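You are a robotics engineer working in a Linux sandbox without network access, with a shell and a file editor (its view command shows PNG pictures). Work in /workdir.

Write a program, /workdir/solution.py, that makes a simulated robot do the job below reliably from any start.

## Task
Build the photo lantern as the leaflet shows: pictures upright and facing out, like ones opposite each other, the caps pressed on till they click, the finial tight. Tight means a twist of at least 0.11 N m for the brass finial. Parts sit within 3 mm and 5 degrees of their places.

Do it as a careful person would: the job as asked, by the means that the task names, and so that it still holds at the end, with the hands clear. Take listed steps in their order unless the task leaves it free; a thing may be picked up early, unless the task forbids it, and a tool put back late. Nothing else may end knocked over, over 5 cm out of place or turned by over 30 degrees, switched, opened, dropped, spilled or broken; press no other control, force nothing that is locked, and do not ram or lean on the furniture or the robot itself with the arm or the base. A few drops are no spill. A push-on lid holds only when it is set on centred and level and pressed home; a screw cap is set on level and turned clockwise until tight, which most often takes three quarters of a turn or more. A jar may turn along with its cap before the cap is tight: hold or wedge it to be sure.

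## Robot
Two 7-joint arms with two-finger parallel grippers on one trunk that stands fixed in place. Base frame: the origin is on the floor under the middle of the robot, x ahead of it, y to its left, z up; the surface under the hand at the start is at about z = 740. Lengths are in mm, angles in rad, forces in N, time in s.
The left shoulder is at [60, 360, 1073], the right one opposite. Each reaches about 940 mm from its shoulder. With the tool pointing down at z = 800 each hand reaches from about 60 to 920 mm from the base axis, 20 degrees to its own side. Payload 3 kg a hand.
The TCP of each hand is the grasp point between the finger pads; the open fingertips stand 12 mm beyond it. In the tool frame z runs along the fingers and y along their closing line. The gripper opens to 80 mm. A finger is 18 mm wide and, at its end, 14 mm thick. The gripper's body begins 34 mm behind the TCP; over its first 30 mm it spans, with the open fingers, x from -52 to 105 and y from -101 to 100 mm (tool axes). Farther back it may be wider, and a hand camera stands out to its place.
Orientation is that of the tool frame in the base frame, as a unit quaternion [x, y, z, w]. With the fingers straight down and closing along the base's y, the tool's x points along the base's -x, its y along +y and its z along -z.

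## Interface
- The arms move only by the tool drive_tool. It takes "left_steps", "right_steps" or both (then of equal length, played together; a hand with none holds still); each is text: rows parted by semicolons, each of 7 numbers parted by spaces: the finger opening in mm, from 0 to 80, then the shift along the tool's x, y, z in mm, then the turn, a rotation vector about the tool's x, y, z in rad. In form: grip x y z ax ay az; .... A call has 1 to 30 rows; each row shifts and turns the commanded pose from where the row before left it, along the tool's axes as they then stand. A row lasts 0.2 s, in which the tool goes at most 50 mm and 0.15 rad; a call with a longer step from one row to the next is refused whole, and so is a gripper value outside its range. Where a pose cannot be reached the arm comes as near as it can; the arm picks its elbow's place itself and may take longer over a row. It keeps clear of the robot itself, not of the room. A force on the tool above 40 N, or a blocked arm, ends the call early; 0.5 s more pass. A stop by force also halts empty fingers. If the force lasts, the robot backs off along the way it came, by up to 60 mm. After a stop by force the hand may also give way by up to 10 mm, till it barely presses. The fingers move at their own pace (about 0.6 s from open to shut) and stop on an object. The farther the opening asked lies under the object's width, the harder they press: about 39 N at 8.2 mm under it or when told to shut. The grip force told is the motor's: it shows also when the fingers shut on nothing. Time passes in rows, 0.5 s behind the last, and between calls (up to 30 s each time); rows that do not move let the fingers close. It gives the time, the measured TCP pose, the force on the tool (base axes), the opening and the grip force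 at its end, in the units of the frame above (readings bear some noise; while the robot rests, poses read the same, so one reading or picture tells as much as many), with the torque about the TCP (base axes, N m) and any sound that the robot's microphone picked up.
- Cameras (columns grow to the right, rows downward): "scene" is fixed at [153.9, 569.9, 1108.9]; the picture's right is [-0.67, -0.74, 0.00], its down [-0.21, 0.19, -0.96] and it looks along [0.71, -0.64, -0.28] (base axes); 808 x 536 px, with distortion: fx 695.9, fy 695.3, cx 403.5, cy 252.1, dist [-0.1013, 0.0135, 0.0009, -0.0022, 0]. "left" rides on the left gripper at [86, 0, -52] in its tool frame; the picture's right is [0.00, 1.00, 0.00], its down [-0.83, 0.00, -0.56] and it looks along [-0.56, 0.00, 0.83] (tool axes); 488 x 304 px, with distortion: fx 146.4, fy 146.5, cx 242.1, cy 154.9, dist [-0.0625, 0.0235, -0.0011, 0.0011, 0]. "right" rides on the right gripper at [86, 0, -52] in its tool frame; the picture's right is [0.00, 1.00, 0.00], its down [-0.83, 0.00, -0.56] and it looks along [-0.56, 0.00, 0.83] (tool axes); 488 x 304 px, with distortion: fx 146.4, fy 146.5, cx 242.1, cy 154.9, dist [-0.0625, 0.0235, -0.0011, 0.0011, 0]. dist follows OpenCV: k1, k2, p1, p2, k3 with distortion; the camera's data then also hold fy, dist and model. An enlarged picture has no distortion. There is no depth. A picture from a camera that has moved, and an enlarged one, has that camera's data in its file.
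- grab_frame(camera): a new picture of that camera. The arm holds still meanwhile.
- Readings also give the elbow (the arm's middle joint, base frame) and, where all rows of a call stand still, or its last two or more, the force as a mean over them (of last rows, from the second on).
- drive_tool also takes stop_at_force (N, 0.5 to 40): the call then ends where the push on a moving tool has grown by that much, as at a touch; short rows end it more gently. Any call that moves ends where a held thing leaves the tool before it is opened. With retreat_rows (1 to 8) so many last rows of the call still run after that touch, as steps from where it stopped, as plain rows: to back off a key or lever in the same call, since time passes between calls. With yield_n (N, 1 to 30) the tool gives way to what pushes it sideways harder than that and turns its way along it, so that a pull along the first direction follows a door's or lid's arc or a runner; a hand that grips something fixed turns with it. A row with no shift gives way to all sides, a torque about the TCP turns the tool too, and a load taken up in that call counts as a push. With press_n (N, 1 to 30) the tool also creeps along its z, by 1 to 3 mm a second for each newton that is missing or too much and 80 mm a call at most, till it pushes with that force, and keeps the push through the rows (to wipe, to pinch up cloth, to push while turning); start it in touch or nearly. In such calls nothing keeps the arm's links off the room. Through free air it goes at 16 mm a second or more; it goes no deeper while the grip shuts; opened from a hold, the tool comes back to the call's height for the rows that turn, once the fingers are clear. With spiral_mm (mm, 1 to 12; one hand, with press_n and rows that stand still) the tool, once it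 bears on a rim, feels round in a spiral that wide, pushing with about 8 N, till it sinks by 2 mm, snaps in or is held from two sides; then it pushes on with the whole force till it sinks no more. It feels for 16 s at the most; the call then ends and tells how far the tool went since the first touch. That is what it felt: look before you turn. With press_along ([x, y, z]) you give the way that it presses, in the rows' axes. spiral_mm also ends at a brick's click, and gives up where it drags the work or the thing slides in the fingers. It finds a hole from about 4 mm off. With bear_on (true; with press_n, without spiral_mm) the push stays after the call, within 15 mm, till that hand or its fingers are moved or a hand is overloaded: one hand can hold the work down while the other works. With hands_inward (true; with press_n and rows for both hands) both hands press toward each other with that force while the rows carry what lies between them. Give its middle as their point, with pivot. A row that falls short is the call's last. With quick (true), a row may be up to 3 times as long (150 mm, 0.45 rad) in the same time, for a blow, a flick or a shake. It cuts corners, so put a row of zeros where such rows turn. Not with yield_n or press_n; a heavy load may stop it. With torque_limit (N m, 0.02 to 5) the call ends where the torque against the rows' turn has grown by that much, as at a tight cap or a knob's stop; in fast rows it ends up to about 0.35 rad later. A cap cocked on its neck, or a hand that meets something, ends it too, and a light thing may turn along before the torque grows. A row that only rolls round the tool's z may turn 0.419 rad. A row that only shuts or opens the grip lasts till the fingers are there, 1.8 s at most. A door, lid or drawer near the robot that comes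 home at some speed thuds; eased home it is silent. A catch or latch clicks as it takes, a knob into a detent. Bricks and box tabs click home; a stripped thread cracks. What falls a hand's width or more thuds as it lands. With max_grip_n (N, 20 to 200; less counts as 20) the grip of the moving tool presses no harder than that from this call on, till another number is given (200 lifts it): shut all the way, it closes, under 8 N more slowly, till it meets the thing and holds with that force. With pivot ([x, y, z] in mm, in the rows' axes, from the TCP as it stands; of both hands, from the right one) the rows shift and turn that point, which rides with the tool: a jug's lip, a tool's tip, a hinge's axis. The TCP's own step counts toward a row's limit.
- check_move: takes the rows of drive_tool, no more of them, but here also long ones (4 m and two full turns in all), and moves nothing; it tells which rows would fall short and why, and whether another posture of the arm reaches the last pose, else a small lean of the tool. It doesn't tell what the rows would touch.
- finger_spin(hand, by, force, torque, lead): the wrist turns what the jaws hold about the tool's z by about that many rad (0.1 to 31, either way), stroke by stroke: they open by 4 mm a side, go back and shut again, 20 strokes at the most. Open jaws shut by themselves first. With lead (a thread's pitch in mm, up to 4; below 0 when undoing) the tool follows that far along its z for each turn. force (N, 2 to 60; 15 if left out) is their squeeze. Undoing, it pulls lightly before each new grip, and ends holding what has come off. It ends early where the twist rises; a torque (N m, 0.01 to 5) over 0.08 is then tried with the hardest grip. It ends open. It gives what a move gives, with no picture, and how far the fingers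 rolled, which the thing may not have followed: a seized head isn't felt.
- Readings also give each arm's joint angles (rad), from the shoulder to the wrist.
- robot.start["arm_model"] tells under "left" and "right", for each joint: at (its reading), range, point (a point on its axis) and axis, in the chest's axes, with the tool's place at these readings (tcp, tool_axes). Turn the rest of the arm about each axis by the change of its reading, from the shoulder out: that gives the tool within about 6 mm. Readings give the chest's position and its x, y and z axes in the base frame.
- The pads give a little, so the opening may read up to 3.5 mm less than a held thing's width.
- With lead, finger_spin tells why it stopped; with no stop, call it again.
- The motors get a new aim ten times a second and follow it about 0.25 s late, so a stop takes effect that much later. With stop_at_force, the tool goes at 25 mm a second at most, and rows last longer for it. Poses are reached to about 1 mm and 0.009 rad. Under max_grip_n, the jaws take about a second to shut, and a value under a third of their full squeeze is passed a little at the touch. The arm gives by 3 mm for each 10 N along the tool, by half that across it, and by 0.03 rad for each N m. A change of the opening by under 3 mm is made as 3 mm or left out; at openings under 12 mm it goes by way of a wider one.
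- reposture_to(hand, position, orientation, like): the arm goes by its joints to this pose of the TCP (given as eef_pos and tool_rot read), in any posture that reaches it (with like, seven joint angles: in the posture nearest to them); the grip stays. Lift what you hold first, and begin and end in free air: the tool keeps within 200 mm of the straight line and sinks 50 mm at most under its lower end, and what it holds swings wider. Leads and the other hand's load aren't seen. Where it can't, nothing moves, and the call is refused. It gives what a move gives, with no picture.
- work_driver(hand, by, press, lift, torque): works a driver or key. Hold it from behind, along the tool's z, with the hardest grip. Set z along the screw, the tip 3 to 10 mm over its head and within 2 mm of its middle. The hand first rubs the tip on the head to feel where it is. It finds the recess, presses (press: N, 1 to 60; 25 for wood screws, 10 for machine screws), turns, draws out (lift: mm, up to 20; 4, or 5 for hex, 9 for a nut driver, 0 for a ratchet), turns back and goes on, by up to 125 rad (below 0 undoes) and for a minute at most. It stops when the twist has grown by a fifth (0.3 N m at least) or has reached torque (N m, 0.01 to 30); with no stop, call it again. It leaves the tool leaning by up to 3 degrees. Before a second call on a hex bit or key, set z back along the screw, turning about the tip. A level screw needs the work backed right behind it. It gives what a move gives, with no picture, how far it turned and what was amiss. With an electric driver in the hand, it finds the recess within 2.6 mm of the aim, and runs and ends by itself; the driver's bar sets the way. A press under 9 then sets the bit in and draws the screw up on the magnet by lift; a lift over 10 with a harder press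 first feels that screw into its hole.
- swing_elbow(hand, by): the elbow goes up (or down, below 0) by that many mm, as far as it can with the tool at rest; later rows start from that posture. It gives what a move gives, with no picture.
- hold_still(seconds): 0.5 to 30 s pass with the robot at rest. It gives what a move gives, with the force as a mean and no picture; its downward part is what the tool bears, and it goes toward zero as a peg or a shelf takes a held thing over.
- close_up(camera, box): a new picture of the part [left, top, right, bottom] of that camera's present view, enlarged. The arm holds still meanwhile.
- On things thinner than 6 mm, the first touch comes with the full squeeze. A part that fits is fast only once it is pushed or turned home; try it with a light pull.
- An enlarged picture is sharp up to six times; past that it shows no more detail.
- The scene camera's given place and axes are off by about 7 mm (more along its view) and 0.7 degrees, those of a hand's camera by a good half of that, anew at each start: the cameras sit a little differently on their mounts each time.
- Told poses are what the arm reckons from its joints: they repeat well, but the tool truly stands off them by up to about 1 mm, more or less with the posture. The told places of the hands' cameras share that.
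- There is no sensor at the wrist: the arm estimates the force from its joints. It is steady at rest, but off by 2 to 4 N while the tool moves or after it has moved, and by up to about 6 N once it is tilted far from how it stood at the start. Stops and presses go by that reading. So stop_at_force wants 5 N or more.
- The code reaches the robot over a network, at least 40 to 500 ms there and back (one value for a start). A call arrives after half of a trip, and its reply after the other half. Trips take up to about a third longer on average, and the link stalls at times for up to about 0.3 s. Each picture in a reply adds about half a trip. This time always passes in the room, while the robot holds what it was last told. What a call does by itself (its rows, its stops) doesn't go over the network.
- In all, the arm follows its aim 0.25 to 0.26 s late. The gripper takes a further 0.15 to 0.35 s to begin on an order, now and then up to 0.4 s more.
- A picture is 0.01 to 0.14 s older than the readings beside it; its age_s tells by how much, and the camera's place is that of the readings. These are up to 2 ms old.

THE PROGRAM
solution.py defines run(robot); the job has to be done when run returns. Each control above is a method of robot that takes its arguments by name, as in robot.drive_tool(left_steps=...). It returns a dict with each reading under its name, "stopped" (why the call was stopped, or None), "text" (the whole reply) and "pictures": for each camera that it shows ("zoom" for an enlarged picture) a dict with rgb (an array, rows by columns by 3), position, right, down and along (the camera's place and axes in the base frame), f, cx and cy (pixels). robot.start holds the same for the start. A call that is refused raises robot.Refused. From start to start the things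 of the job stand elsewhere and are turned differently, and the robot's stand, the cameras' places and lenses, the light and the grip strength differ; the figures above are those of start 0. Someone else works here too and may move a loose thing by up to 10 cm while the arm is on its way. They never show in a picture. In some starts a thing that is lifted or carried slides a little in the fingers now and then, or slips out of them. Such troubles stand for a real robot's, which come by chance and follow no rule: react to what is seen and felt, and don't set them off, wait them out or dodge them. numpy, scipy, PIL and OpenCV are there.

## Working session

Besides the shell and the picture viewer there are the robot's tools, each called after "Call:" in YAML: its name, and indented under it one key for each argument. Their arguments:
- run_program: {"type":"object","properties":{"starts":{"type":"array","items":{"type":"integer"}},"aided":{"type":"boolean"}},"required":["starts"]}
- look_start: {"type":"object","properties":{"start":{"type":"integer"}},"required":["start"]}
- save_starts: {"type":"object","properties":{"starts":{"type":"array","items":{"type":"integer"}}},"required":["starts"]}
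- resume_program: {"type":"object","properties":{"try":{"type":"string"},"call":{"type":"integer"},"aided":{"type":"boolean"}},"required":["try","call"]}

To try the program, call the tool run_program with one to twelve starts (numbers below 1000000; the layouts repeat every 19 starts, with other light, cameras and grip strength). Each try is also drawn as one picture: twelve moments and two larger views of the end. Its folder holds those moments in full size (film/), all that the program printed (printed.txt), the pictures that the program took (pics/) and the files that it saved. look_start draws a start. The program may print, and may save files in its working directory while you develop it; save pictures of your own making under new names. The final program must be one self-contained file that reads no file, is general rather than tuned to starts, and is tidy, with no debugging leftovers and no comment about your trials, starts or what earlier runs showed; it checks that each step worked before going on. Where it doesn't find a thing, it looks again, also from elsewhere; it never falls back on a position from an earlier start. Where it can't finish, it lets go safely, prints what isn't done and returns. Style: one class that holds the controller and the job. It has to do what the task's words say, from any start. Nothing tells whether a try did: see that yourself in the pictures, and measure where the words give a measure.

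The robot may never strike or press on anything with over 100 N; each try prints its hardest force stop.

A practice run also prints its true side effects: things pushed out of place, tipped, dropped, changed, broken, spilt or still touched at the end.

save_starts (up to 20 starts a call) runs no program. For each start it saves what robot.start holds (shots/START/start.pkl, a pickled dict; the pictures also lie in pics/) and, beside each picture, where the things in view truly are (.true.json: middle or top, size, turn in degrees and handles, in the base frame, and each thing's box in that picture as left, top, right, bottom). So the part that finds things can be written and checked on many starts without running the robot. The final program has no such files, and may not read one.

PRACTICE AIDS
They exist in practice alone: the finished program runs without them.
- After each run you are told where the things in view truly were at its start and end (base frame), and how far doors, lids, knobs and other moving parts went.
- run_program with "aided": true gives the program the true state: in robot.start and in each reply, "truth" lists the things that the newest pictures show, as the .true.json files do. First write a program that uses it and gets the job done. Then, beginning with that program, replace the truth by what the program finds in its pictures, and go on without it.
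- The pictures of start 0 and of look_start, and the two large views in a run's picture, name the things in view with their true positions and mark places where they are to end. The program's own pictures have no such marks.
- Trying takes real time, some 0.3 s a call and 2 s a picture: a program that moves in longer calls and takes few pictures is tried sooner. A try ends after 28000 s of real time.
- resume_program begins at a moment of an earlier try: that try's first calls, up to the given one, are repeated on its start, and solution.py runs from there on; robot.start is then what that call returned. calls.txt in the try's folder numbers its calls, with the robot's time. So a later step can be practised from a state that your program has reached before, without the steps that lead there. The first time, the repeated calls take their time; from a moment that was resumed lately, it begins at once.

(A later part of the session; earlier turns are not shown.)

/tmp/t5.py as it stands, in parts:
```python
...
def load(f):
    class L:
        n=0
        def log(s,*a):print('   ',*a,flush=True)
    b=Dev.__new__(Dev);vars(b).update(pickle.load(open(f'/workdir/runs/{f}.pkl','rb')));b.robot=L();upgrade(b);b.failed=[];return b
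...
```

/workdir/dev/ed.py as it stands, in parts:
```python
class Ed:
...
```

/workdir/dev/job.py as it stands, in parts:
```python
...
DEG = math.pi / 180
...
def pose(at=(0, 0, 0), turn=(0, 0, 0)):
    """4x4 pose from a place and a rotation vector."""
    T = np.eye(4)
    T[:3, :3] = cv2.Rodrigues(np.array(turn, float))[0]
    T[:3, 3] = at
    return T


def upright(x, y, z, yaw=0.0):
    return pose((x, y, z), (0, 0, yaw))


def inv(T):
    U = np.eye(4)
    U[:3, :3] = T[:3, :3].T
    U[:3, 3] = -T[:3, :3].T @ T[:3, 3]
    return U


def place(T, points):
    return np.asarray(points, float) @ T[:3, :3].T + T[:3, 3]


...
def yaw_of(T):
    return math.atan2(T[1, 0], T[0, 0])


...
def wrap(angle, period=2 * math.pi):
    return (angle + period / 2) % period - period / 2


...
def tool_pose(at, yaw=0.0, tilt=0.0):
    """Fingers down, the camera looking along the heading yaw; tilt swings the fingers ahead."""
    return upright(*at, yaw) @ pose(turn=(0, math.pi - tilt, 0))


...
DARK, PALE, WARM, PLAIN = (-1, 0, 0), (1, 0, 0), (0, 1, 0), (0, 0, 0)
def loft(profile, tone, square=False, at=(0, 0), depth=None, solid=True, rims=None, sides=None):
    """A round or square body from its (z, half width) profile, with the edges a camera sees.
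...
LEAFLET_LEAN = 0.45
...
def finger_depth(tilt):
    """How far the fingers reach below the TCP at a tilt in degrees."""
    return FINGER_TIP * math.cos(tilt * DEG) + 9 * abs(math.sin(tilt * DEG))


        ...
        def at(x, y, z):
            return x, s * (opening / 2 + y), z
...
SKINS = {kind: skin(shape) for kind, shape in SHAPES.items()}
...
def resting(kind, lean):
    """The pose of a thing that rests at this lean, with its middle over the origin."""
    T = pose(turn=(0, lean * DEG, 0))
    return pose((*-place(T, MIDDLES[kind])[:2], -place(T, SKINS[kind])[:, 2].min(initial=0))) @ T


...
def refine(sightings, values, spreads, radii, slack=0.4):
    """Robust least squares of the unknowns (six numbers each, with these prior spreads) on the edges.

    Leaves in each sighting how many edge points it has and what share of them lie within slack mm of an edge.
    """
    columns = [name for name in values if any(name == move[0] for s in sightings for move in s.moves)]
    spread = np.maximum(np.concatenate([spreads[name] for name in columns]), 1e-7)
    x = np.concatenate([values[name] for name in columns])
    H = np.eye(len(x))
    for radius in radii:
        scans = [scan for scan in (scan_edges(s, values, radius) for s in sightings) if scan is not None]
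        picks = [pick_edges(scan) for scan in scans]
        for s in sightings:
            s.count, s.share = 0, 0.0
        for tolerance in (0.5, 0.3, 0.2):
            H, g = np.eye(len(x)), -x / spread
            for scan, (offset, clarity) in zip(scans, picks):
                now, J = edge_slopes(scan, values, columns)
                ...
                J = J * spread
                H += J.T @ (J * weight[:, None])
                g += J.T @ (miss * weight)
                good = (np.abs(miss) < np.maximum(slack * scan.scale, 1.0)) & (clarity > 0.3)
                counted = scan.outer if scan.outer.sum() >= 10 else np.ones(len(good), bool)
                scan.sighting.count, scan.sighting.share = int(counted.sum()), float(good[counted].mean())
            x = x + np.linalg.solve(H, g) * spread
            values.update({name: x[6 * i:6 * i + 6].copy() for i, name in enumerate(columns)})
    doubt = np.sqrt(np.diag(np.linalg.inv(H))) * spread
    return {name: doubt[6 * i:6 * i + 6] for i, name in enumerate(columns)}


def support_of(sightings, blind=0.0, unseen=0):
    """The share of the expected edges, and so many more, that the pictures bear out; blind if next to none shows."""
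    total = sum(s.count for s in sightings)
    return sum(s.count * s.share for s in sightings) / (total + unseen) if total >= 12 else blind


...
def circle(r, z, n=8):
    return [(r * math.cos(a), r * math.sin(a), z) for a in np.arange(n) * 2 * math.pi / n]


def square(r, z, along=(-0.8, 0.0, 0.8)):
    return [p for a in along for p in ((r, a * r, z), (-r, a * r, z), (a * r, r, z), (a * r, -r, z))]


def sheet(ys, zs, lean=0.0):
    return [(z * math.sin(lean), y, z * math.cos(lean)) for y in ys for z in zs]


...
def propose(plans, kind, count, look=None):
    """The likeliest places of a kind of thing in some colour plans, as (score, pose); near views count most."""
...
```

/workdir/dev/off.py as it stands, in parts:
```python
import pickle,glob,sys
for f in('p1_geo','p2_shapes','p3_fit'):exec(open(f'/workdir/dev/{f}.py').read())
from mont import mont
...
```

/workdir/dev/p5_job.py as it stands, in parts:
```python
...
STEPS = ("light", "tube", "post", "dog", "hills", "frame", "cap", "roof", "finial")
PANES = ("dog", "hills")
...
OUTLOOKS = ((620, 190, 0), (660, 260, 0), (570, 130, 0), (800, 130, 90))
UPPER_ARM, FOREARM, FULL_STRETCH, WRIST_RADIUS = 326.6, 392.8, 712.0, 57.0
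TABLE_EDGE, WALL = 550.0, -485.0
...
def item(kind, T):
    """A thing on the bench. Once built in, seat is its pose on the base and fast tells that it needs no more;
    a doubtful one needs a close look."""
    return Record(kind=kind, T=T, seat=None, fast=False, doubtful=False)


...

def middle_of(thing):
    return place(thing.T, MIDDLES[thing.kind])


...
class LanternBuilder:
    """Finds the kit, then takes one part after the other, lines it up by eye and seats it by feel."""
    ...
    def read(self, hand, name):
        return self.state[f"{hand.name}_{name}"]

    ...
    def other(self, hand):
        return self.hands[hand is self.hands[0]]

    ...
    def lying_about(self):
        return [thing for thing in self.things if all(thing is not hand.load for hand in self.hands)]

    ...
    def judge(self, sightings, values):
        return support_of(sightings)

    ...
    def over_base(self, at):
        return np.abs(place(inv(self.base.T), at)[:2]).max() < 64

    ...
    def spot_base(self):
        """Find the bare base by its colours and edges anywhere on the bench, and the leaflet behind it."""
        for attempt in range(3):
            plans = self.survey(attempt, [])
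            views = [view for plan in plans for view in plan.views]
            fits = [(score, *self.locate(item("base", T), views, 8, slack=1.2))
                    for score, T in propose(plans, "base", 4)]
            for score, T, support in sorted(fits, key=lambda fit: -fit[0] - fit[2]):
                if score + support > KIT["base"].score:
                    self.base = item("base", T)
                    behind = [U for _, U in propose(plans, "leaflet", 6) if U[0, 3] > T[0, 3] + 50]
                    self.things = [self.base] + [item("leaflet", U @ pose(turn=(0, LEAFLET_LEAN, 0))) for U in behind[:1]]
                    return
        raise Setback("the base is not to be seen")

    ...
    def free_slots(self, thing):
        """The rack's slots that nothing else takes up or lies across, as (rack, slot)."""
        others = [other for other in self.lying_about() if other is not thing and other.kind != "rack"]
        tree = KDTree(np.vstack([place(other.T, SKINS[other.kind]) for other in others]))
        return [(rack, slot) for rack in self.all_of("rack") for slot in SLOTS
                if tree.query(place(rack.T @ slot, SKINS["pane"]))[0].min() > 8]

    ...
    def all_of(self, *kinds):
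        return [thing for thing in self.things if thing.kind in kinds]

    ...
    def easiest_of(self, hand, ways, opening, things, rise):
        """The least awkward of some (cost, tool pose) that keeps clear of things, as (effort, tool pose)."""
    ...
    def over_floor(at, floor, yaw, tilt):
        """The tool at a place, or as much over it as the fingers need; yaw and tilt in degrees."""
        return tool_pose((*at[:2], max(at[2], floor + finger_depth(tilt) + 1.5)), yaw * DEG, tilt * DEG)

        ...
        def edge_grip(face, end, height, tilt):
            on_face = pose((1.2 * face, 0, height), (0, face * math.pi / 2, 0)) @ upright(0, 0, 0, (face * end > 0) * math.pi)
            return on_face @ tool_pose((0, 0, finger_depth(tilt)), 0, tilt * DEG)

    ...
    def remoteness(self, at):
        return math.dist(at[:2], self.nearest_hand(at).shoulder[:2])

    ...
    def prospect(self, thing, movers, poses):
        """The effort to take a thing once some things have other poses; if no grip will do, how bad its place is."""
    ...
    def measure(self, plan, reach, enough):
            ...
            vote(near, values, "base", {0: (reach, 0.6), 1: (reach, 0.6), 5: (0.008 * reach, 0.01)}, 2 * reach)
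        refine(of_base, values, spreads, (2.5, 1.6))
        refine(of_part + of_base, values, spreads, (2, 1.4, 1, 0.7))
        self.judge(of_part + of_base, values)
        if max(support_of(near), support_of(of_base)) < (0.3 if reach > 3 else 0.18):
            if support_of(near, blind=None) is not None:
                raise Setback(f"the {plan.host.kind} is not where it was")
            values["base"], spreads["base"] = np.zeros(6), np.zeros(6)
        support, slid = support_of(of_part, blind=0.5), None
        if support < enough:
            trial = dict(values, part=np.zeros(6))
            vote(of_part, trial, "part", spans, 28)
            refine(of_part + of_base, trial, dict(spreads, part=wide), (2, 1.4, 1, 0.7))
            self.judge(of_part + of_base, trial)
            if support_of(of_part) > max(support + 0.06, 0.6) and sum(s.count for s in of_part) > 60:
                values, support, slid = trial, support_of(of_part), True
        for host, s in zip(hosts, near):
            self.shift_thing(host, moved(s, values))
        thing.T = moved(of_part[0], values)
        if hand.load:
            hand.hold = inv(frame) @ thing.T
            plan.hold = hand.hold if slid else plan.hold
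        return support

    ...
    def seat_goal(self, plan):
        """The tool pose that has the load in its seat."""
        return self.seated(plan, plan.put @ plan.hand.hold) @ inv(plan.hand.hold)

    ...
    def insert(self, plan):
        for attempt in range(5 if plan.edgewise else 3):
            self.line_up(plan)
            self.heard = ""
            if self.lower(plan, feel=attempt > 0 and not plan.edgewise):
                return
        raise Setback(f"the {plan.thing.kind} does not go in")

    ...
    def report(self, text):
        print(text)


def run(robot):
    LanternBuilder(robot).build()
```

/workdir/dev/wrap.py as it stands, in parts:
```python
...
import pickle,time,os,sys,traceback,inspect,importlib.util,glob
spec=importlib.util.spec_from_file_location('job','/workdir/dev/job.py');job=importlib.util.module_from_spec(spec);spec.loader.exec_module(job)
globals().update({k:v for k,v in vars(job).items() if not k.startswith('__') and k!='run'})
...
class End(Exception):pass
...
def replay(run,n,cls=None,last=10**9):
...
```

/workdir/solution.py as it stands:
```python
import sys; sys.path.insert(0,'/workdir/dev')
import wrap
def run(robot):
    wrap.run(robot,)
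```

```bash
cd /workdir/dev && sed -n 120,210p p1_geo.py; cat p4_find.py
```

```text
            r = r0 - k * z0
            ky, ry = (0, depth) if depth else (k, r)
            part.planes.append([(0, 0, -1, -z0), (0, 0, 1, z1), (1, 0, -k, r + x), (-1, 0, -k, r - x),
                                (0, 1, -ky, ry + y), (0, -1, -ky, ry - y)])
            part.cones.append((x, y, 1e3, 0) if square else (x, y, r, k))
    return part


def block(x, y, z, tone=PLAIN, edges=False):
    """A box given by its three spans."""
    shown = None if edges else ()
    return loft([(h, (x[1] - x[0]) / 2) for h in z], tone, True, (sum(x) / 2, sum(y) / 2),
                (y[1] - y[0]) / 2, rims=shown, sides=shown)


def merge(*parts):
    """One part, of the first one's tone."""
    whole = loft([], parts[0].tone)
    for key in ("planes", "cones", "lines", "rings", "walls"):
        setattr(whole, key, [item for part in parts for item in getattr(part, key)])
    return whole


def blocked(parts, eye, points, margin=0.0, reach=1.0):
    """Whether the rays from eye through points meet the parts before reach (1: at the point)."""
    planes = np.array([p for part in parts for p in part.planes], float).reshape(-1, 6, 4)
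    cones = np.array([c for part in parts for c in part.cones], float).reshape(-1, 4)
    ray = points - eye
    room = planes[..., 3] - margin - planes[..., :3] @ eye
    rate = (ray @ planes[..., :3].reshape(-1, 3).T).reshape(len(ray), -1, 6)
    t = room / np.where(np.abs(rate) < 1e-9, 1e-9, rate)
    enter = np.maximum(np.where(rate <= -1e-9, t, 0).max(axis=2), 0)
    leave = np.minimum(np.where(rate > -1e-9, t, reach).min(axis=2), reach)
    off = eye[:2] - cones[:, :2]
    radius = cones[:, 2] - margin + cones[:, 3] * eye[2]
    grow = ray[:, 2:] * cones[:, 3]
    a = (ray[:, :2] ** 2).sum(axis=1)[:, None] - grow ** 2
    b = ray[:, :2] @ off.T - grow * radius
    c = (off ** 2).sum(axis=1) - radius ** 2
    middle = np.clip(-b / np.where(np.abs(a) < 1e-9, 1e-9, a), enter, np.maximum(enter, leave))
    least = np.min([(a * s + 2 * b) * s + c for s in (enter, middle, leave)], axis=0)
    return ((enter < leave) & (least < 0)).any(axis=1)


def edge_points(part, eye, step):
    """Points and directions along a part's edges and along its round walls' outlines."""
    lines = list(part.lines)
    for x, y, z0, r0, z1, r1 in part.walls:
        away = math.hypot(eye[0] - x, eye[1] - y)
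        ratio = (r0 + (r1 - r0) * (eye[2] - z0) / (z1 - z0)) / max(away, 1e-6)
        if abs(ratio) < 1:
            for sign in (1, -1):
                a = math.atan2(eye[1] - y, eye[0] - x) + sign * math.acos(ratio)
                lines.append([(x + r * math.cos(a), y + r * math.sin(a), z) for z, r in ((z0, r0), (z1, r1))])
    points, ways = [np.zeros((0, 3))], [np.zeros((0, 3))]
    for a, b in np.array(lines, float).reshape(-1, 2, 3):
        n = max(1, int(np.linalg.norm(b - a) / step))
        points.append(a + np.outer((np.arange(n) + 0.5) / n, b - a))
        ways.append(np.tile(unit(b - a), (n, 1)))
    for x, y, z, r in part.rings:
        a = np.linspace(0, 2 * math.pi, max(12, int(2 * math.pi * r / step)), endpoint=False)
        points.append(np.c_[x + r * np.cos(a), y + r * np.sin(a), np.full(len(a), z)])
        ways.append(np.c_[-np.sin(a), np.cos(a), np.zeros(len(a))])
    return np.vstack(points), np.vstack(ways)


def outline(shape, eye, step):
    """A shape's edge points seen from eye, their directions, and the colour step expected across each."""
    found = []
    for part in shape:
        points, ways = edge_points(part, eye, step)
        sight = unit(points - eye)
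        across = np.cross(sight, ways)
        keep = np.linalg.norm(across, axis=1) > 0.25
        keep &= ~blocked(shape, eye, points - 0.4 * sight, 0.12) if keep.any() else keep
        points, ways, across = points[keep], ways[keep], unit(across[keep])
        if not len(points):
            continue
        side = np.zeros(len(points))
        keep = np.ones(len(points), bool)
        if part.planes:
            plus, minus, far_plus, far_minus = (blocked([part], eye, points + d * across, reach=9.0)
                                                for d in (0.15, -0.15, 1.2, -1.2))
            side = plus * 1.0 - minus
            keep = (side != 0) | (far_plus & far_minus)
        found.append((points[keep], ways[keep], side[keep, None] * part.tone))
    if not found:
        return np.zeros((0, 3)), np.zeros((0, 3)), np.zeros((0, 3))
    return tuple(np.vstack(column) for column in zip(*found))


# ---------------------------------------------------------------- finding things by their colours

WORK_X, WORK_Y, CELL = (530.0, 1060.0), (-470.0, 470.0), 2.0


def circle(r, z, n=8):
    return [(r * math.cos(a), r * math.sin(a), z) for a in np.arange(n) * 2 * math.pi / n]


def square(r, z, along=(-0.8, 0.0, 0.8)):
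    return [p for a in along for p in ((r, a * r, z), (-r, a * r, z), (a * r, r, z), (a * r, -r, z))]


def sheet(ys, zs, lean=0.0):
    return [(z * math.sin(lean), y, z * math.cos(lean)) for y in ys for z in zs]


# For each kind: the height of its foot over the table, the turns to try, and where colours are (+) or are not (-).
LOOKS = {
    "base": (0, np.arange(-45, 45, 6), [("wood", 1, square(58, 24) + square(32, 24, [0])), ("dark", 0.5, circle(22, 28)),
                                       ("wood", -0.7, square(72, 24))]),
    "frame": (8, np.arange(-45, 45, 6), [("wood", 1, square(53, 8) + square(38, 8)), ("wood", -0.6, square(66, 8)),
                                        ("wood", -0.8, square(20, 8))]),
    "roof": (0, np.arange(-45, 45, 6), [("dark", 1, square(31, 12) + square(18, 24)), ("dark", -0.9, square(44, 8))]),
    "post": (12, [0], [("dark", 1, [p for z in (8, 28, 48, 68, 88) for p in circle(4, z, 4)]),
                       ("dark", -0.5, [p for z in (16, 48, 80) for p in circle(20, z)]),
                       ("dark", -0.3, [(0, 0, 110)]), ("wood", 0.5, circle(14, 0))]),
    "cap": (0, [0], [("brass", 1, circle(3.5, 8)), ("brass", -0.8, circle(15, 8)), ("wood", -0.8, circle(18, 8))]),
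    "finial": (0, [0], [("brass", 1, circle(9.5, 4) + circle(3, 20, 4)), ("wood", -0.8, circle(26, 8))]),
    "light": (0, [0], [("pale", 1, circle(15, 22) + circle(9, 22)), ("pale", -0.9, circle(30, 16))]),
    "tube": (0, [0], [("pale", 1, circle(26.5, 70, 16)), ("pale", -0.6, circle(35, 70, 16)), ("wood", -1, circle(18, 40)),
                      ("pale", -0.3, circle(19, 70))]),
    "hills": (8, np.arange(-42, 43, 7), [("sky", 0.5, sheet((-35, 0, 20, 35), (72, 82))),
                                        ("green", 0.5, sheet((-35, -12, 12, 35), (20, 32))),
                                        ("sky", -0.4, sheet((-45, 45), (64, 80)) + sheet((-20, 20), [94])),
                                        ("green", -0.4, sheet((-45, 45), (20, 32)) + sheet((-20, 20), [8]))]),
    "dog": (8, np.arange(-42, 43, 7), [("pink", 0.7, sheet([-36], (64, 72, 82)) + sheet((-24, -12, 0, 36), [84])),
                                      ("dark", 0.3, sheet((-32, 34), (24, 40))), ("pale", 0.2, sheet((-8, 4), (20, 32))),
                                      ("pink", -0.5, sheet((-45, 45), (64, 80)) + sheet((-20, 20), [94]))]),
    "leaflet": (0, np.arange(-20, 21, 4), [("pale", 1, sheet(range(-200, 201, 25), (5, 12, 40), LEAFLET_LEAN)),
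                                          ("pale", -1, sheet(range(-200, 201, 25), [-10], 1.5)),
                                          ("pale", -0.3, sheet((-225, 225), (12, 40), LEAFLET_LEAN))]),
}

# For what may have fallen: its colour, and the leans at which it comes to rest on the bare table.
RESTS = {"light": ("pale", (0, 90, 138)), "tube": ("pale", (0, 90)), "post": ("dark", (0, 90)), "frame": ("wood", (0,)),
         "cap": ("brass", (0, 90, 180)), "roof": ("dark", (0, 126)), "finial": ("brass", (0, 90, 117)),
         "dog": ("print", (5, 45, 90)), "hills": ("print", (5, 45, 90))}
PANE_FACE = sheet((-34, -17, 0, 17, 34), (5, 24, 43, 62, 81))
PANE_RIM = sheet((-45, 45), (5, 24, 43, 62, 81)) + sheet((-34, -17, 0, 17, 34), (-5, 91))


def fallen_look(kind, lean):
    """The like of a LOOKS entry for a thing that rests on the table at this lean."""
    if not lean:
        return 0, *LOOKS[kind][1:]
    colour, points = RESTS[kind][0], place(resting(kind, lean), SKINS[kind])
    low, high, middle = points.min(axis=0) - 10, points.max(axis=0) + 10, points.mean(axis=0)
    inside = middle + 0.75 * (points[::len(points) // 30] - middle)
    outside = [(x, y, middle[2]) for x in (low[0], 0, high[0]) for y in (low[1], 0, high[1]) if x or y]
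    return 0, np.arange(0, 360, 15), [(colour, 1, inside), (colour, -0.7, outside), ("wood", -0.5 * (colour == "brass"), outside)]


def colours(rgb):
    """How much each pixel is of each colour, from its values as multiples of the table's own."""
    r, g, b = np.moveaxis(rgb, 2, 0)
    light, whole = rgb.mean(axis=2), rgb.sum(axis=2) + 0.3
    warmth, greenness = (r - b) / whole, (g - (r + b) / 2) / whole

    def above(value, low, high):
        return np.clip((value - low) / (high - low), 0, 1).astype(np.float32)

    maps = dict(wood=above(warmth, 0.10, 0.18) * above(greenness, -0.06, -0.03) * above((r - g) / whole, 0.0, 0.03),
                brass=above((g - b) / whole, 0.11, 0.18) * above((r - g) / whole, 0.0, 0.03),
                dark=above(-light, -0.72, -0.55) * above(-np.abs(warmth), -0.2, -0.12),
                pale=above(light, 1.15, 1.4) * above(-np.abs(warmth), -0.16, -0.1),
                green=above(greenness, 0.05, 0.1) * above((g - r) / whole, 0.0, 0.04),
                sky=above(-warmth, 0.03, 0.08) * above(light, 0.7, 0.9),
                pink=above((r - g) / whole, 0.04, 0.08) * above(-(g - b) / whole, -0.06, -0.03))
    return dict(maps, print=np.max([maps[name] for name in ("pale", "green", "sky", "pink")], axis=0))


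def unmasked(view, things):
    """Where a hand's view shows neither the fingers nor these things."""
    free = np.ones(view.rgb.shape[:2], np.float32)
    fingers = [place(view.tool, list(itertools.product(*box))) for box in hand_boxes(view.opening)[:4]]
    for points in fingers + [place(thing.T, SKINS[thing.kind]) for thing in things]:
        pixels, depth = project(view, points)
        if (depth > 10).any():
            cv2.fillConvexPoly(free, cv2.convexHull(pixels[depth > 10].astype(np.int32)), 0.0)
    return free


def colour_plan(views, table, masked):
    """Views from one place, laid on the table's plane and told apart by colour, without the masked things."""
    origin, size = np.array([WORK_X[0] - 80, WORK_Y[0] - 180]), (650, 400)
    y, x = np.meshgrid(np.arange(size[0]) * CELL + origin[1], np.arange(size[1]) * CELL + origin[0])
    ground = np.stack([x, y, np.full_like(x, table)], axis=-1)
    total, weight = np.zeros(x.shape + (3,)), np.zeros(x.shape)
    for view in views:
        pixels, depth = project(view, ground)
        inside = (depth > 20) & (pixels > 1).all(axis=2) & (pixels < view.size - 2).all(axis=2)
        share = inside * sample(unmasked(view, masked), pixels) * view.f ** 2
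        total += share[..., None] * sample(cv2.GaussianBlur(view.rgb, (0, 0), 0.7), pixels)
        weight += share
    seen = weight > 1
    rgb = total / np.maximum(weight, 1)[..., None]
    top = seen & (x > 570) & (x < 920) & (np.abs(y) < 400)
    top = rgb[top if top.sum() > 500 else seen] + 1
    light = top.mean(axis=1, keepdims=True)
    grey = np.median(top / light, axis=0) * np.median(light)
    maps = {name: share * seen for name, share in dict(colours(rgb / grey), seen=np.ones_like(x, np.float32)).items()}
    return Record(views=views, eye=views[0].T[:3, 3], table=table, origin=origin, grey=grey, maps=maps)


def propose(plans, kind, count, look=None):
    """The likeliest places of a kind of thing in some colour plans, as (score, pose); near views count most."""
    foot, turns, probes = look or LOOKS[kind]
    pad = 120
    nx, ny = (int((span[1] - span[0]) / CELL) for span in (WORK_X, WORK_Y))
    corner = np.array([WORK_X[0], WORK_Y[0]])
    cells = corner + CELL * np.moveaxis(np.indices((nx + 2 * pad, ny + 2 * pad)) - pad, 0, 2)
    nearness = [((((cells - plan.eye[:2]) / 300) ** 2).sum(axis=2) + 1).astype(np.float32) ** -1.5 for plan in plans]

    def lifted(plan, colour, z):
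        k = (plan.eye[2] - plan.table) / max(plan.eye[2] - plan.table - z, 20.0)
        shift = (plan.eye[:2] + k * (corner - pad * CELL - plan.eye[:2]) - plan.origin) / CELL
        return cv2.warpAffine(plan.maps[colour], np.array([[k, 0, shift[1]], [0, k, shift[0]]]),
                              cells.shape[1::-1], flags=cv2.INTER_LINEAR | cv2.WARP_INVERSE_MAP)

    @functools.lru_cache(64)
    def level(colour, z):
        shown, seen = (sum(w * lifted(plan, c, z) for plan, w in zip(plans, nearness)) for c in (colour, "seen"))
        return shown / (seen + 1e-4)

    best, best_turn = np.full((nx, ny), -9.0, np.float32), np.zeros((nx, ny))
    for turn in np.array(turns) * DEG:
        score = np.zeros((nx, ny), np.float32)
        for colour, weight, points in probes:
            for x, y, z in place(upright(0, 0, foot, turn), points):
                i, j = pad + round(x / CELL), pad + round(y / CELL)
                score += weight / len(points) * level(colour, 2 * round(z / 2))[i:i + nx, j:j + ny]
        best_turn[score > best] = turn
        best = np.maximum(best, score)
    best = cv2.GaussianBlur(best, (0, 0), 0.8)
    found = []
    while len(found) < count and best.max() > 0.2:
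        i, j = np.unravel_index(best.argmax(), best.shape)
        found.append((float(best[i, j]), upright(*cells[pad + i, pad + j], plans[0].table + foot, best_turn[i, j])))
        cv2.circle(best, (int(j), int(i)), int(max(np.abs(SKINS[kind][:, :2]).max() * 0.8, 20) / CELL), -9.0, -1)
    return found


def probe(view, turns, places, probes):
    """The score of colour probes in a view with colour maps, for each of many turns and places."""
    score = 0
    for colour, weight, points in probes:
        pixels = project(view, np.array(points) @ turns.transpose(0, 2, 1) + places[:, None])[0]
        score += weight * sample(view.maps[colour], pixels).mean(axis=1)
    return score


def search_pane(kind, views, at, table, height):
    """The rough pose of a pane that lies any way round near a place: a random search that narrows on its colours."""
    luck, middle = np.random.default_rng(0), MIDDLES[kind]
    probes = [("print", 1, PANE_FACE), ("print", -1, PANE_RIM), ("dark", 0.6 * (kind == "dog"), PANE_FACE)]
    turns = Rotation.from_quat(luck.normal(size=(20000, 4))).as_matrix()
    middles = luck.uniform((*(at[:2] - 50), table), (*(at[:2] + 50), table + height), (len(turns), 3))
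    for spread in 0.65 ** np.arange(8):
        middles[:, 2] = np.maximum(middles[:, 2], table + np.abs(turns[:, 2]) @ SKINS[kind].std(axis=0))
        best = np.argsort(-sum(probe(view, turns, middles - turns @ middle, probes) for view in views))[:200]
        found = pose(middles[best[0]], Rotation.from_matrix(turns[best[0]]).as_rotvec()) @ pose(-middle)
        best = np.repeat(best, 25)
        turns = turns[best] @ Rotation.from_rotvec(luck.normal(0, 0.2 * spread, (len(best), 3))).as_matrix()
        middles = middles[best] + luck.normal(0, 7 * spread, (len(best), 3))
    return found


def spun(kind, T, turn):
    """The pose, turned about the thing's middle."""
    return T @ pose(MIDDLES[kind], turn) @ pose(-MIDDLES[kind])


def tell_pane(guess, T, views):
    """Of both kinds and a pane's four like poses, what the views show; among equals, the nearest to a guess."""
    def merit(option):
        kind, U = option
        sides = [LOOKS[kind][2] if place(inv(U), view.T[:3, 3])[0] < 0 else [("pale", 1, PANE_FACE)] for view in views]
        score = sum(probe(view, U[None, :3, :3], U[None, :3, 3], side)[0] for view, side in zip(views, sides))
        return score - 0.04 * gap(U, guess.T)[1] + 0.2 * (kind == guess.kind)

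    return max(((kind, spun(kind, T, math.pi * axis)) for kind in ("dog", "hills") for axis in np.eye(4, 3)), key=merit)
```

```bash
cd /workdir/dev && awk 'length>120{print FILENAME":"FNR":"$0}' p2_shapes.py p4_find.py p5_job.py; grep -n "judge\|report" p5_job.py; grep -n "refine(" p*_*.py | grep -v old
```

```text
p2_shapes.py:98:                    layers = [loft([(z, halves[0] - inset)], PLAIN, True, (x, y), halves[1] - inset) for inset in insets]
p4_find.py:20:    "base": (0, np.arange(-45, 45, 6), [("wood", 1, square(58, 24) + square(32, 24, [0])), ("dark", 0.5, circle(22, 28)),
p4_find.py:31:    "tube": (0, [0], [("pale", 1, circle(26.5, 70, 16)), ("pale", -0.6, circle(35, 70, 16)), ("wood", -1, circle(18, 40)),
p4_find.py:38:                                      ("dark", 0.3, sheet((-32, 34), (24, 40))), ("pale", 0.2, sheet((-8, 4), (20, 32))),
p4_find.py:61:    return 0, np.arange(0, 360, 15), [(colour, 1, inside), (colour, -0.7, outside), ("wood", -0.5 * (colour == "brass"), outside)]
p5_job.py:274:        tops = [place(thing.T, SKINS[thing.kind])[:, 2].max() for thing in self.lying_about() if thing.kind != "leaflet"]
p5_job.py:351:        low, high = (np.clip(p, 0, lens["size"]) for p in ((pixels - border).min(axis=0), (pixels + border).max(axis=0)))
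p5_job.py:476:                    self.things = [self.base] + [item("leaflet", U @ pose(turn=(0, LEAFLET_LEAN, 0))) for U in behind[:1]]
p5_job.py:534:        """Find the rack at one of these places, or else within a hand's width of the first; it stays there if unseen."""
p5_job.py:572:        slots = [rack.T @ slot for rack, slot in self.free_slots(guess) if math.dist((rack.T @ slot)[:2, 3], at[:2]) < 50]
p5_job.py:624:            places = [(max(abs(T[1, 3]) - 420, 0) / 100 + 0.3 * self.over_base(T[:3, 3]) - score, T @ resting(kind, lean))
p5_job.py:683:        for n, (x, y, yaw, tilt) in enumerate([(-100, 0, 0, 28), (-70, -20, 50, 10), (-40, 30, 0, 0), (-30, 70, -85, 5)]):
p5_job.py:786:        ways = [(abs(lean) * 0.6, T @ pose(turn=(0, 0, 2 * math.pi * k / kit.folds)) @ grip @ pose(turn=(lean * DEG, 0, 0)))
p5_job.py:962:                    touches = [np.isfinite(tree.query(path, distance_upper_bound=6)[0]).sum(axis=1) for _, path in paths]
p5_job.py:1080:                    if np.ptp(y) + spare <= 80 and len(reached) and np.ptp(reached) > (0.8 if lean else 0.97) * np.ptp(y):
p5_job.py:1094:            ways = [(0, self.over_floor((x, y, 0), self.table, heading + skew, tilt)) for skew, tilt in ((180, 30), (0, -55))]
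p5_job.py:1134:            on_face = pose((1.2 * face, 0, height), (0, face * math.pi / 2, 0)) @ upright(0, 0, 0, (face * end > 0) * math.pi)
p5_job.py:1143:            again = [self.easiest_of(self.hands[0], [(30, T @ edge_grip(face, 1, 76, -50))], 84, others, 30)[0] for T in poses]
p5_job.py:1151:            goals = [(max(tilt + 45, 0) + max(self.remoteness((rack.T @ slot)[:3, 3]) - 730, 0) / 8, rack.T @ slot, rack, slot)
p5_job.py:1175:            grip = inv(stance) @ tool_pose((0, aside, np.ptp(heights) - depth + finger_depth(tilt)), yaw * DEG, tilt * DEG)
p5_job.py:1180:                effort, put = self.easiest_of(hand, [(cost + n, T @ stance @ grip) for n, T in leaning], opening, others, 30)
p5_job.py:1306:        """Plans that take a standing thing elsewhere, each with its goal: a pane to another slot, others to a free spot."""
p5_job.py:1369:            cost = self.prospect(thing, lantern, [pose(shift) @ mover.T for mover in lantern]) + np.linalg.norm(shift) / 8
p5_job.py:1431:        onlookers = ["scene"] * self.scene_helps + [self.other(hand).name] * (thing.kind in PANES or not self.scene_helps)
p5_job.py:1682:        while any(map(self.lacking, STEPS)) and len(setbacks) < 12 and max(map(setbacks.count, setbacks), default=0) < 5:
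396:        self.judge(sightings, values)
399:    def judge(self, sightings, values):
671:            best = max(best, (self.judge(sightings, values), values["mount"]), key=first)
697:        if min(self.judge(sightings[n:n + 2], values) for n in range(4, 12, 2)) < 0.75:
711:            if self.judge(sightings, values) > 0.85:
1449:        self.judge(of_part + of_base, values)
1459:            self.judge(of_part + of_base, trial)
1690:                self.report(f"Setback: {setback}.")
1704:        self.report("Not built in: " + ", ".join(left) + "." if left else "The lantern is built.")
1706:    def report(self, text):
p3_fit.py:126:def refine(sightings, values, spreads, radii, slack=0.4):
p5_job.py:395:        refine(sightings, values, {"thing": np.array(spread)}, radii, slack)
p5_job.py:670:            refine(sightings, values, {"mount": MOUNT_SPREAD}, (2, 1.5, 1, 0.6))
p5_job.py:696:        refine(sightings, values, spreads, (3, 2, 1.5, 1, 0.8))
p5_job.py:710:            refine(sightings, values, {"mount": SCENE_SPREAD}, (4, 3, 2, 1.5, 1, 0.7))
p5_job.py:1447:        refine(of_base, values, spreads, (2.5, 1.6))
p5_job.py:1448:        refine(of_part + of_base, values, spreads, (2, 1.4, 1, 0.7))
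p5_job.py:1458:            refine(of_part + of_base, trial, dict(spreads, part=wide), (2, 1.4, 1, 0.7))
```

```bash
cd /workdir/dev && grep -n "= refine\|refine(" wrap.py | cut -c1-100; python3 - <<'E'
from ed import Ed
with Ed('p2_shapes.py') as e:
    e('''                    layers = [loft([(z, halves[0] - inset)], PLAIN, True, (x, y), halves[1] - inset) for inset in insets]
''','''                    layers = [loft([(z, halves[0] - inset)], PLAIN, True, (x, y), halves[1] - inset)
                              for inset in insets]
''')
with Ed('p3_fit.py') as e:
    e('''    H = np.eye(len(x))
    for radius''','''    for radius''')
    e('''    doubt = np.sqrt(np.diag(np.linalg.inv(H))) * spread
    return {name: doubt[6 * i:6 * i + 6] for i, name in enumerate(columns)}
''','')
s=open('p4_find.py').read()
a=s.index('LOOKS = {');b=s.index('# For what may have fallen')
s=s[:a]+'''LOOKS = {
    "base": (0, np.arange(-45, 45, 6), [
        ("wood", 1, square(58, 24) + square(32, 24, [0])), ("dark", 0.5, circle(22, 28)),
        ("wood", -0.7, square(72, 24))]),
    "frame": (8, np.arange(-45, 45, 6), [
        ("wood", 1, square(53, 8) + square(38, 8)), ("wood", -0.6, square(66, 8)), ("wood", -0.8, square(20, 8))]),
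    "roof": (0, np.arange(-45, 45, 6), [("dark", 1, square(31, 12) + square(18, 24)), ("dark", -0.9, square(44, 8))]),
    "post": (12, [0], [
        ("dark", 1, [p for z in (8, 28, 48, 68, 88) for p in circle(4, z, 4)]),
        ("dark", -0.5, [p for z in (16, 48, 80) for p in circle(20, z)]),
        ("dark", -0.3, [(0, 0, 110)]), ("wood", 0.5, circle(14, 0))]),
    "cap": (0, [0], [("brass", 1, circle(3.5, 8)), ("brass", -0.8, circle(15, 8)), ("wood", -0.8, circle(18, 8))]),
    "finial": (0, [0], [("brass", 1, circle(9.5, 4) + circle(3, 20, 4)), ("wood", -0.8, circle(26, 8))]),
    "light": (0, [0], [("pale", 1, circle(15, 22) + circle(9, 22)), ("pale", -0.9, circle(30, 16))]),
    "tube": (0, [0], [
        ("pale", 1, circle(26.5, 70, 16)), ("pale", -0.6, circle(35, 70, 16)), ("wood", -1, circle(18, 40)),
        ("pale", -0.3, circle(19, 70))]),
    "hills": (8, np.arange(-42, 43, 7), [
        ("sky", 0.5, sheet((-35, 0, 20, 35), (72, 82))), ("green", 0.5, sheet((-35, -12, 12, 35), (20, 32))),
        ("sky", -0.4, sheet((-45, 45), (64, 80)) + sheet((-20, 20), [94])),
        ("green", -0.4, sheet((-45, 45), (20, 32)) + sheet((-20, 20), [8]))]),
    "dog": (8, np.arange(-42, 43, 7), [
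        ("pink", 0.7, sheet([-36], (64, 72, 82)) + sheet((-24, -12, 0, 36), [84])),
        ("dark", 0.3, sheet((-32, 34), (24, 40))), ("pale", 0.2, sheet((-8, 4), (20, 32))),
        ("pink", -0.5, sheet((-45, 45), (64, 80)) + sheet((-20, 20), [94]))]),
    "leaflet": (0, np.arange(-20, 21, 4), [
        ("pale", 1, sheet(range(-200, 201, 25), (5, 12, 40), LEAFLET_LEAN)),
        ("pale", -1, sheet(range(-200, 201, 25), [-10], 1.5)),
        ("pale", -0.3, sheet((-225, 225), (12, 40), LEAFLET_LEAN))]),
}

'''+s[b:]
open('p4_find.py','w').write(s)
with Ed('p4_find.py') as e:
    e('''    return 0, np.arange(0, 360, 15), [(colour, 1, inside), (colour, -0.7, outside), ("wood", -0.5 * (colour == "brass"), outside)]
''','''    probes = [(colour, 1, inside), (colour, -0.7, outside), ("wood", -0.5 * (colour == "brass"), outside)]
    return 0, np.arange(0, 360, 15), probes
''')
with Ed('p5_job.py') as e:
    e('''        tops = [place(thing.T, SKINS[thing.kind])[:, 2].max() for thing in self.lying_about() if thing.kind != "leaflet"]
''','''        tops = [skin_of(thing)[:, 2].max() for thing in self.lying_about() if thing.kind != "leaflet"]
''')
    e('''def middle_of(thing):
''','''def skin_of(thing):
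    return place(thing.T, SKINS[thing.kind])


def middle_of(thing):
''')
    e('''        low, high = (np.clip(p, 0, lens["size"]) for p in ((pixels - border).min(axis=0), (pixels + border).max(axis=0)))
''','''        low, high = np.clip([(pixels - border).min(axis=0), (pixels + border).max(axis=0)], 0, lens["size"])
''')
    e('''                    behind = [U for _, U in propose(plans, "leaflet", 6) if U[0, 3] > T[0, 3] + 50]
                    self.things = [self.base] + [item("leaflet", U @ pose(turn=(0, LEAFLET_LEAN, 0))) for U in behind[:1]]
''','''                    leaflets = [item("leaflet", U @ pose(turn=(0, LEAFLET_LEAN, 0)))
                                for _, U in propose(plans, "leaflet", 6) if U[0, 3] > T[0, 3] + 50]
                    self.things = [self.base] + leaflets[:1]
''')
    e('''"""Find the rack at one of these places, or else within a hand's width of the first; it stays there if unseen."""''',
      '''"""Find the rack at one of these places, or else within a hand's width of the first; unseen, it stays put."""''')
    e('''        slots = [rack.T @ slot for rack, slot in self.free_slots(guess) if math.dist((rack.T @ slot)[:2, 3], at[:2]) < 50]
''','''        slots = [rack.T @ slot for rack, slot in self.free_slots(guess)]
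        slots = [T for T in slots if math.dist(T[:2, 3], at[:2]) < 50]
''')
    e('''            places = [(max(abs(T[1, 3]) - 420, 0) / 100 + 0.3 * self.over_base(T[:3, 3]) - score, T @ resting(kind, lean))
                      for lean''','''            places = [(max(abs(T[1, 3]) - 420, 0) / 100 + 0.3 * self.over_base(T[:3, 3]) - score,
                       T @ resting(kind, lean))
                      for lean''')
    e('''        for n, (x, y, yaw, tilt) in enumerate([(-100, 0, 0, 28), (-70, -20, 50, 10), (-40, 30, 0, 0), (-30, 70, -85, 5)]):
''','''        for n, (x, y, yaw, tilt) in enumerate(BASE_VIEWS):
''')
    e('''UPPER_ARM, FOREARM''','''BASE_VIEWS = ((-100, 0, 0, 28), (-70, -20, 50, 10), (-40, 30, 0, 0), (-30, 70, -85, 5))
UPPER_ARM, FOREARM''')
    e('''        ways = [(abs(lean) * 0.6, T @ pose(turn=(0, 0, 2 * math.pi * k / kit.folds)) @ grip @ pose(turn=(lean * DEG, 0, 0)))
                for lean, k in itertools.product(leans, range(kit.folds))]
''','''        turns = [pose(turn=(0, 0, 2 * math.pi * k / kit.folds)) for k in range(kit.folds)]
        ways = [(abs(lean) * 0.6, T @ turn @ grip @ pose(turn=(lean * DEG, 0, 0)))
                for lean, turn in itertools.product(leans, turns)]
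''')
    e('''                    touches = [np.isfinite(tree.query(path, distance_upper_bound=6)[0]).sum(axis=1) for _, path in paths]
''','''                    touches = [(tree.query(path, distance_upper_bound=6)[0] < 6).sum(axis=1) for _, path in paths]
''')
    e('''                    if np.ptp(y) + spare <= 80 and len(reached) and np.ptp(reached) > (0.8 if lean else 0.97) * np.ptp(y):
''','''                    spanned = len(reached) and np.ptp(reached) > (0.8 if lean else 0.97) * np.ptp(y)
                    if spanned and np.ptp(y) + spare <= 80:
''')
    e('''            ways = [(0, self.over_floor((x, y, 0), self.table, heading + skew, tilt)) for skew, tilt in ((180, 30), (0, -55))]
''','''            ways = [(0, self.over_floor((x, y, 0), self.table, heading + skew, tilt))
                    for skew, tilt in ((180, 30), (0, -55))]
''')
    e('''            on_face = pose((1.2 * face, 0, height), (0, face * math.pi / 2, 0)) @ upright(0, 0, 0, (face * end > 0) * math.pi)
            return on_face @ tool_pose((0, 0, finger_depth(tilt)), 0, tilt * DEG)
''','''            on_face = pose((1.2 * face, 0, height), (0, face * math.pi / 2, 0))
            return on_face @ tool_pose((0, 0, finger_depth(tilt)), (face * end > 0) * math.pi, tilt * DEG)
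''')
    e('''            again = [self.easiest_of(self.hands[0], [(30, T @ edge_grip(face, 1, 76, -50))], 84, others, 30)[0] for T in poses]
''','''            again = [self.easiest_of(self.hands[0], [(30, T @ edge_grip(face, 1, 76, -50))], 84, others, 30)[0]
                     for T in poses]
''')
    e('''            goals = [(max(tilt + 45, 0) + max(self.remoteness((rack.T @ slot)[:3, 3]) - 730, 0) / 8, rack.T @ slot, rack, slot)
                     for rack, slot in slots if height > 43]
''','''            goals = [(max(tilt + 45, 0) + max(self.remoteness((rack.T @ slot)[:3, 3]) - 730, 0) / 8,
                      rack.T @ slot, rack, slot) for rack, slot in slots if height > 43]
''')
    e('''            grip = inv(stance) @ tool_pose((0, aside, np.ptp(heights) - depth + finger_depth(tilt)), yaw * DEG, tilt * DEG)
''','''            at = (0, aside, np.ptp(heights) - depth + finger_depth(tilt))
            grip = inv(stance) @ tool_pose(at, yaw * DEG, tilt * DEG)
''')
    e('''                effort, put = self.easiest_of(hand, [(cost + n, T @ stance @ grip) for n, T in leaning], opening, others, 30)
''','''                puts = [(cost + n, T @ stance @ grip) for n, T in leaning]
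                effort, put = self.easiest_of(hand, puts, opening, others, 30)
''')
    e('''"""Plans that take a standing thing elsewhere, each with its goal: a pane to another slot, others to a free spot."""''',
      '''"""Plans, each with its goal, that take a standing pane to another slot, or another part to a free spot."""''')
    e('''            cost = self.prospect(thing, lantern, [pose(shift) @ mover.T for mover in lantern]) + np.linalg.norm(shift) / 8
            yield cost + 12 + 5 * len(hindrances), self.shift_lantern, (shift, hindrances)
''','''            cost = self.prospect(thing, lantern, [pose(shift) @ mover.T for mover in lantern])
            yield cost + np.linalg.norm(shift) / 8 + 12 + 5 * len(hindrances), self.shift_lantern, (shift, hindrances)
''')
    e('''        onlookers = ["scene"] * self.scene_helps + [self.other(hand).name] * (thing.kind in PANES or not self.scene_helps)
''','''        onlookers = ["scene"] if self.scene_helps else []
        if thing.kind in PANES or not onlookers:
            onlookers.append(self.other(hand).name)
''')
    e('''        while any(map(self.lacking, STEPS)) and len(setbacks) < 12 and max(map(setbacks.count, setbacks), default=0) < 5:
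''','''        while any(map(self.lacking, STEPS)) and len(setbacks) < 12 and all(setbacks.count(s) < 5 for s in setbacks):
''')
    e('''        support, slid = support_of(of_part, blind=0.5), None
''','''        support, has_slid = support_of(of_part, blind=0.5), False
''')
    e('values, support, slid = trial','values, support, has_slid = trial')
    e('plan.hold = hand.hold if slid else','plan.hold = hand.hold if has_slid else')
import re
s=open('p5_job.py').read()
n=0
def r(m):
    global n;n+=1;return f'skin_of({m.group(1)})'
head,tail=s.split('def middle_of(thing):')
tail=re.sub(r'place\((\w+)\.T, SKINS\[\1\.kind\]\)',r,tail)
open('p5_job.py','w').write(head+'def middle_of(thing):'+tail);print(n)
E
cat > build.py <<'E'
import sys,re
src=''.join(open(f'/workdir/dev/{f}.py').read() for f in('p1_geo','p2_shapes','p3_fit','p4_find','p5_job'))
open('/workdir/dev/job.py','w').write(src)
def final(s):
    s=s.replace('    def judge(self, sightings, values):\n        return support_of(sightings)\n\n','')
    s=s.replace('\n    def report(self, text):\n        print(text)\n','')
    s=re.sub(r'(?m)^ +self\.judge\(.*\)\n','',s)
    s=re.sub(r'self\.judge\(([^()]*?), values\)',r'support_of(\1)',s).replace('self.report(','print(')
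    assert 'judge' not in s and 'report' not in s
    return s
if len(sys.argv)>1 and sys.argv[1]=='final':open('/workdir/solution.py','w').write(final(src))
else:open('/workdir/solution.py','w').write("import sys; sys.path.insert(0,'/workdir/dev')\nimport wrap\ndef run(robot):\n    wrap.run(robot,%s)\n"%', '.join(sys.argv[1:]))
E
awk 'length>120{print FILENAME":"FNR":"$0}' p1_geo.py p2_shapes.py p3_fit.py p4_find.py p5_job.py; ls /tmp/cmp_*; cat /tmp/cmp_*.txt
```

```text
10
/tmp/cmp_new.txt
/tmp/cmp_old.pkl
/tmp/cmp_old.txt
```

```bash
cd /workdir/dev && for i in $(seq 55); do [ -f /tmp/cmp_new.pkl ] && break; sleep 10; done; cat /tmp/cmp_new.txt; python3 - <<'E'
import pickle,numpy as np
np.set_printoptions(precision=1,suppress=True)
a=pickle.load(open('/tmp/cmp_old.pkl','rb'));b=pickle.load(open('/tmp/cmp_new.pkl','rb'))
rows={}
for k in a:
    n=min(len(a[k]),len(b[k]))
    rows.setdefault(k[0],[]).append(f"{k[1][0]}"+(f"{np.linalg.norm((a[k][n-1]-b[k][n-1])[:2]):.1f}/{(b[k][n-1]-a[k][n-1])[2]:.1f}" if n else '-')+('' if n==2 else '*'))
for k,v in rows.items():print(k,' '.join(v))
E
```

```text
186 c0.8/-0.2 c0.7/-0.2 c0.2/-0.1 c0.8/-0.1 r0.0/0.4* f0.0/-0.1
187 c0.2/-0.2 c2.7/0.8* c2.2/-0.1 c2.2/0.2 c2.0/0.1 c2.1/0.2
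188 c1.1/0.0 c0.6/-0.3 c0.6/0.5 c0.6/-0.0 r0.0/0.4 f0.2/0.1
189 c0.7/-0.4 c0.6/-0.4 c0.4/-0.3 c0.6/0.3 r0.0/0.6 f0.1/0.1
190 c0.3/0.0 c0.4/0.1 c0.8/-0.3 c0.8/-0.4 r0.0/0.4 f0.0/0.0
191 c0.3/0.2 c0.3/-0.4 c0.2/-0.2 c0.3/-0.3 r0.0/0.4 f0.1/0.1
192 c0.8/-0.1 c0.8/-0.0 c0.4/0.4 c0.9/-0.5 r0.0/0.8* f0.0/0.0
193 c0.8/0.5 c0.2/-0.8 c0.1/0.3 c0.3/-0.4 r0.0/0.3 f0.0/0.1
194 c0.1/0.6 c0.5/-0.6 c0.2/-0.4 c0.4/-0.1 r0.0/0.8* f0.0/-0.0
195 c0.4/-0.1 c0.3/0.3 c0.4/0.3 c0.3/0.3 r0.0/1.0 f0.0/0.0
196 c0.2/-0.5 c0.5/-0.2 c0.5/-0.2 c0.1/-0.1 c0.1/-0.3 r0.0/0.2 r0.0/0.2
197 c0.6/-0.5 c0.3/-0.5 c0.1/0.6 c0.4/-0.5 r0.0/0.4* f0.1/-0.1
```

```bash
cd /workdir/dev && python3 build.py && grep "press<lower" -A2 ../runs/053_start187/log.txt | grep -o "#[0-9]* .* r lower.*p\[[^]]*\]" | awk '{print $1,$NF}' | tr '\n' ' '; cat > /tmp/c2.py <<'E'
import sys;sys.path.insert(0,'/workdir/dev')
from wrap import *
import io,contextlib
for n in (682,834,950):
    got=[]
    class D(Dev):
        def judge(s,a,b):return 1
        def choose(s,kind):return job.LanternBuilder.choose(s,kind)
        def measure(s,plan,reach,enough):
            if not got:
                for f in s.all_of('frame'):f.T=s.base.T@upright(0,0,111.6,round(yaw_of(inv(s.base.T)@f.T)/(math.pi/2))*math.pi/2)
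            r=super().measure(plan,reach,enough);got.append(s.seat_goal(plan)[:3,3].round(1))
            if len(got)==4:raise End()
            return r
    with contextlib.redirect_stdout(io.StringIO()):replay('053_start187',n,D)
    print(n,*got)
E
python3 /tmp/c2.py
```

```text
#762 p[801.3,-50.0,877.6] #806 p[801.4,-50.3,877.6] #894 p[801.7,-50.9,877.7] #924 p[801.7,-51.3,877.4] #1017 p[801.4,-50.9,877.5] #1047 p[801.4,-50.9,877.3] #1134 p[801.5,-51.2,877.4] #1164 p[801.3,-51.6,877.4] #1257 p[801.0,-52.2,877.3] #1287 p[800.8,-52.9,877.1] 682 [801.  -50.1 876.4]
834 [801.1 -49.4 876.6] [801.3 -49.9 876.8] [801.3 -49.9 876.5]
950 [801.  -50.2 876.6] [801.3 -50.2 876.6] [801.2 -50.2 876.7] [801.1 -50.2 876.6]
```

```bash
cd /workdir/dev && python3 build.py final && python3 -c "import ast;ast.parse(open('/workdir/solution.py').read())" && wc ../solution.py && tail -25 ../solution.py && grep -n "support_of(sightings" ../solution.py && timeout 400 python3 virt.py 0 job 2>&1 | tail -3 | cut -c1-200
```

```text
  2411  16183 128937 ../solution.py
                if not ready:
                    self.back_off()
                    self.get_ready()
                self.advance(next(kind for kind in STEPS if self.lacking(kind)))
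                ready, setbacks = True, []
            except Setback as setback:
                print(f"Setback: {setback}.")
                ready, setbacks = False, setbacks + [str(setback)]
        self.leave()

    def leave(self):
        """Let go safely, take the hands clear and tell what is not done."""
        with contextlib.suppress(Setback):
            self.back_off()
        for hand in self.hands:
            with contextlib.suppress(Setback):
                if hand.load:
                    self.set_down(hand.plan)
                self.park(hand)
        left = [f"{self.lacking(kind)} {kind}" for kind in STEPS if self.lacking(kind)]
        print("Not built in: " + ", ".join(left) + "." if left else "The lantern is built.")


def run(robot):
    LanternBuilder(robot).build()
488:def support_of(sightings, blind=0.0, unseen=0):
1094:        return moved(sightings[0], values), support_of(sightings, **scoring)
1368:            best = max(best, (support_of(sightings), values["mount"]), key=first)
1394:        if min(support_of(sightings[n:n + 2]) for n in range(4, 12, 2)) < 0.75:
1408:            if support_of(sightings) > 0.85:
13 5 3 6 5 4 4 7 6 6 6 4 6 6 6 6 3 5
15 6 3 6 7 4 4 9 10 6 10 4 7 7 6 6 4 7 hills[-40   0]
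17 5 3 7 4 4 3 7 6 6 5 4 7 6 6 9 3 5 hills[-40   0]
```

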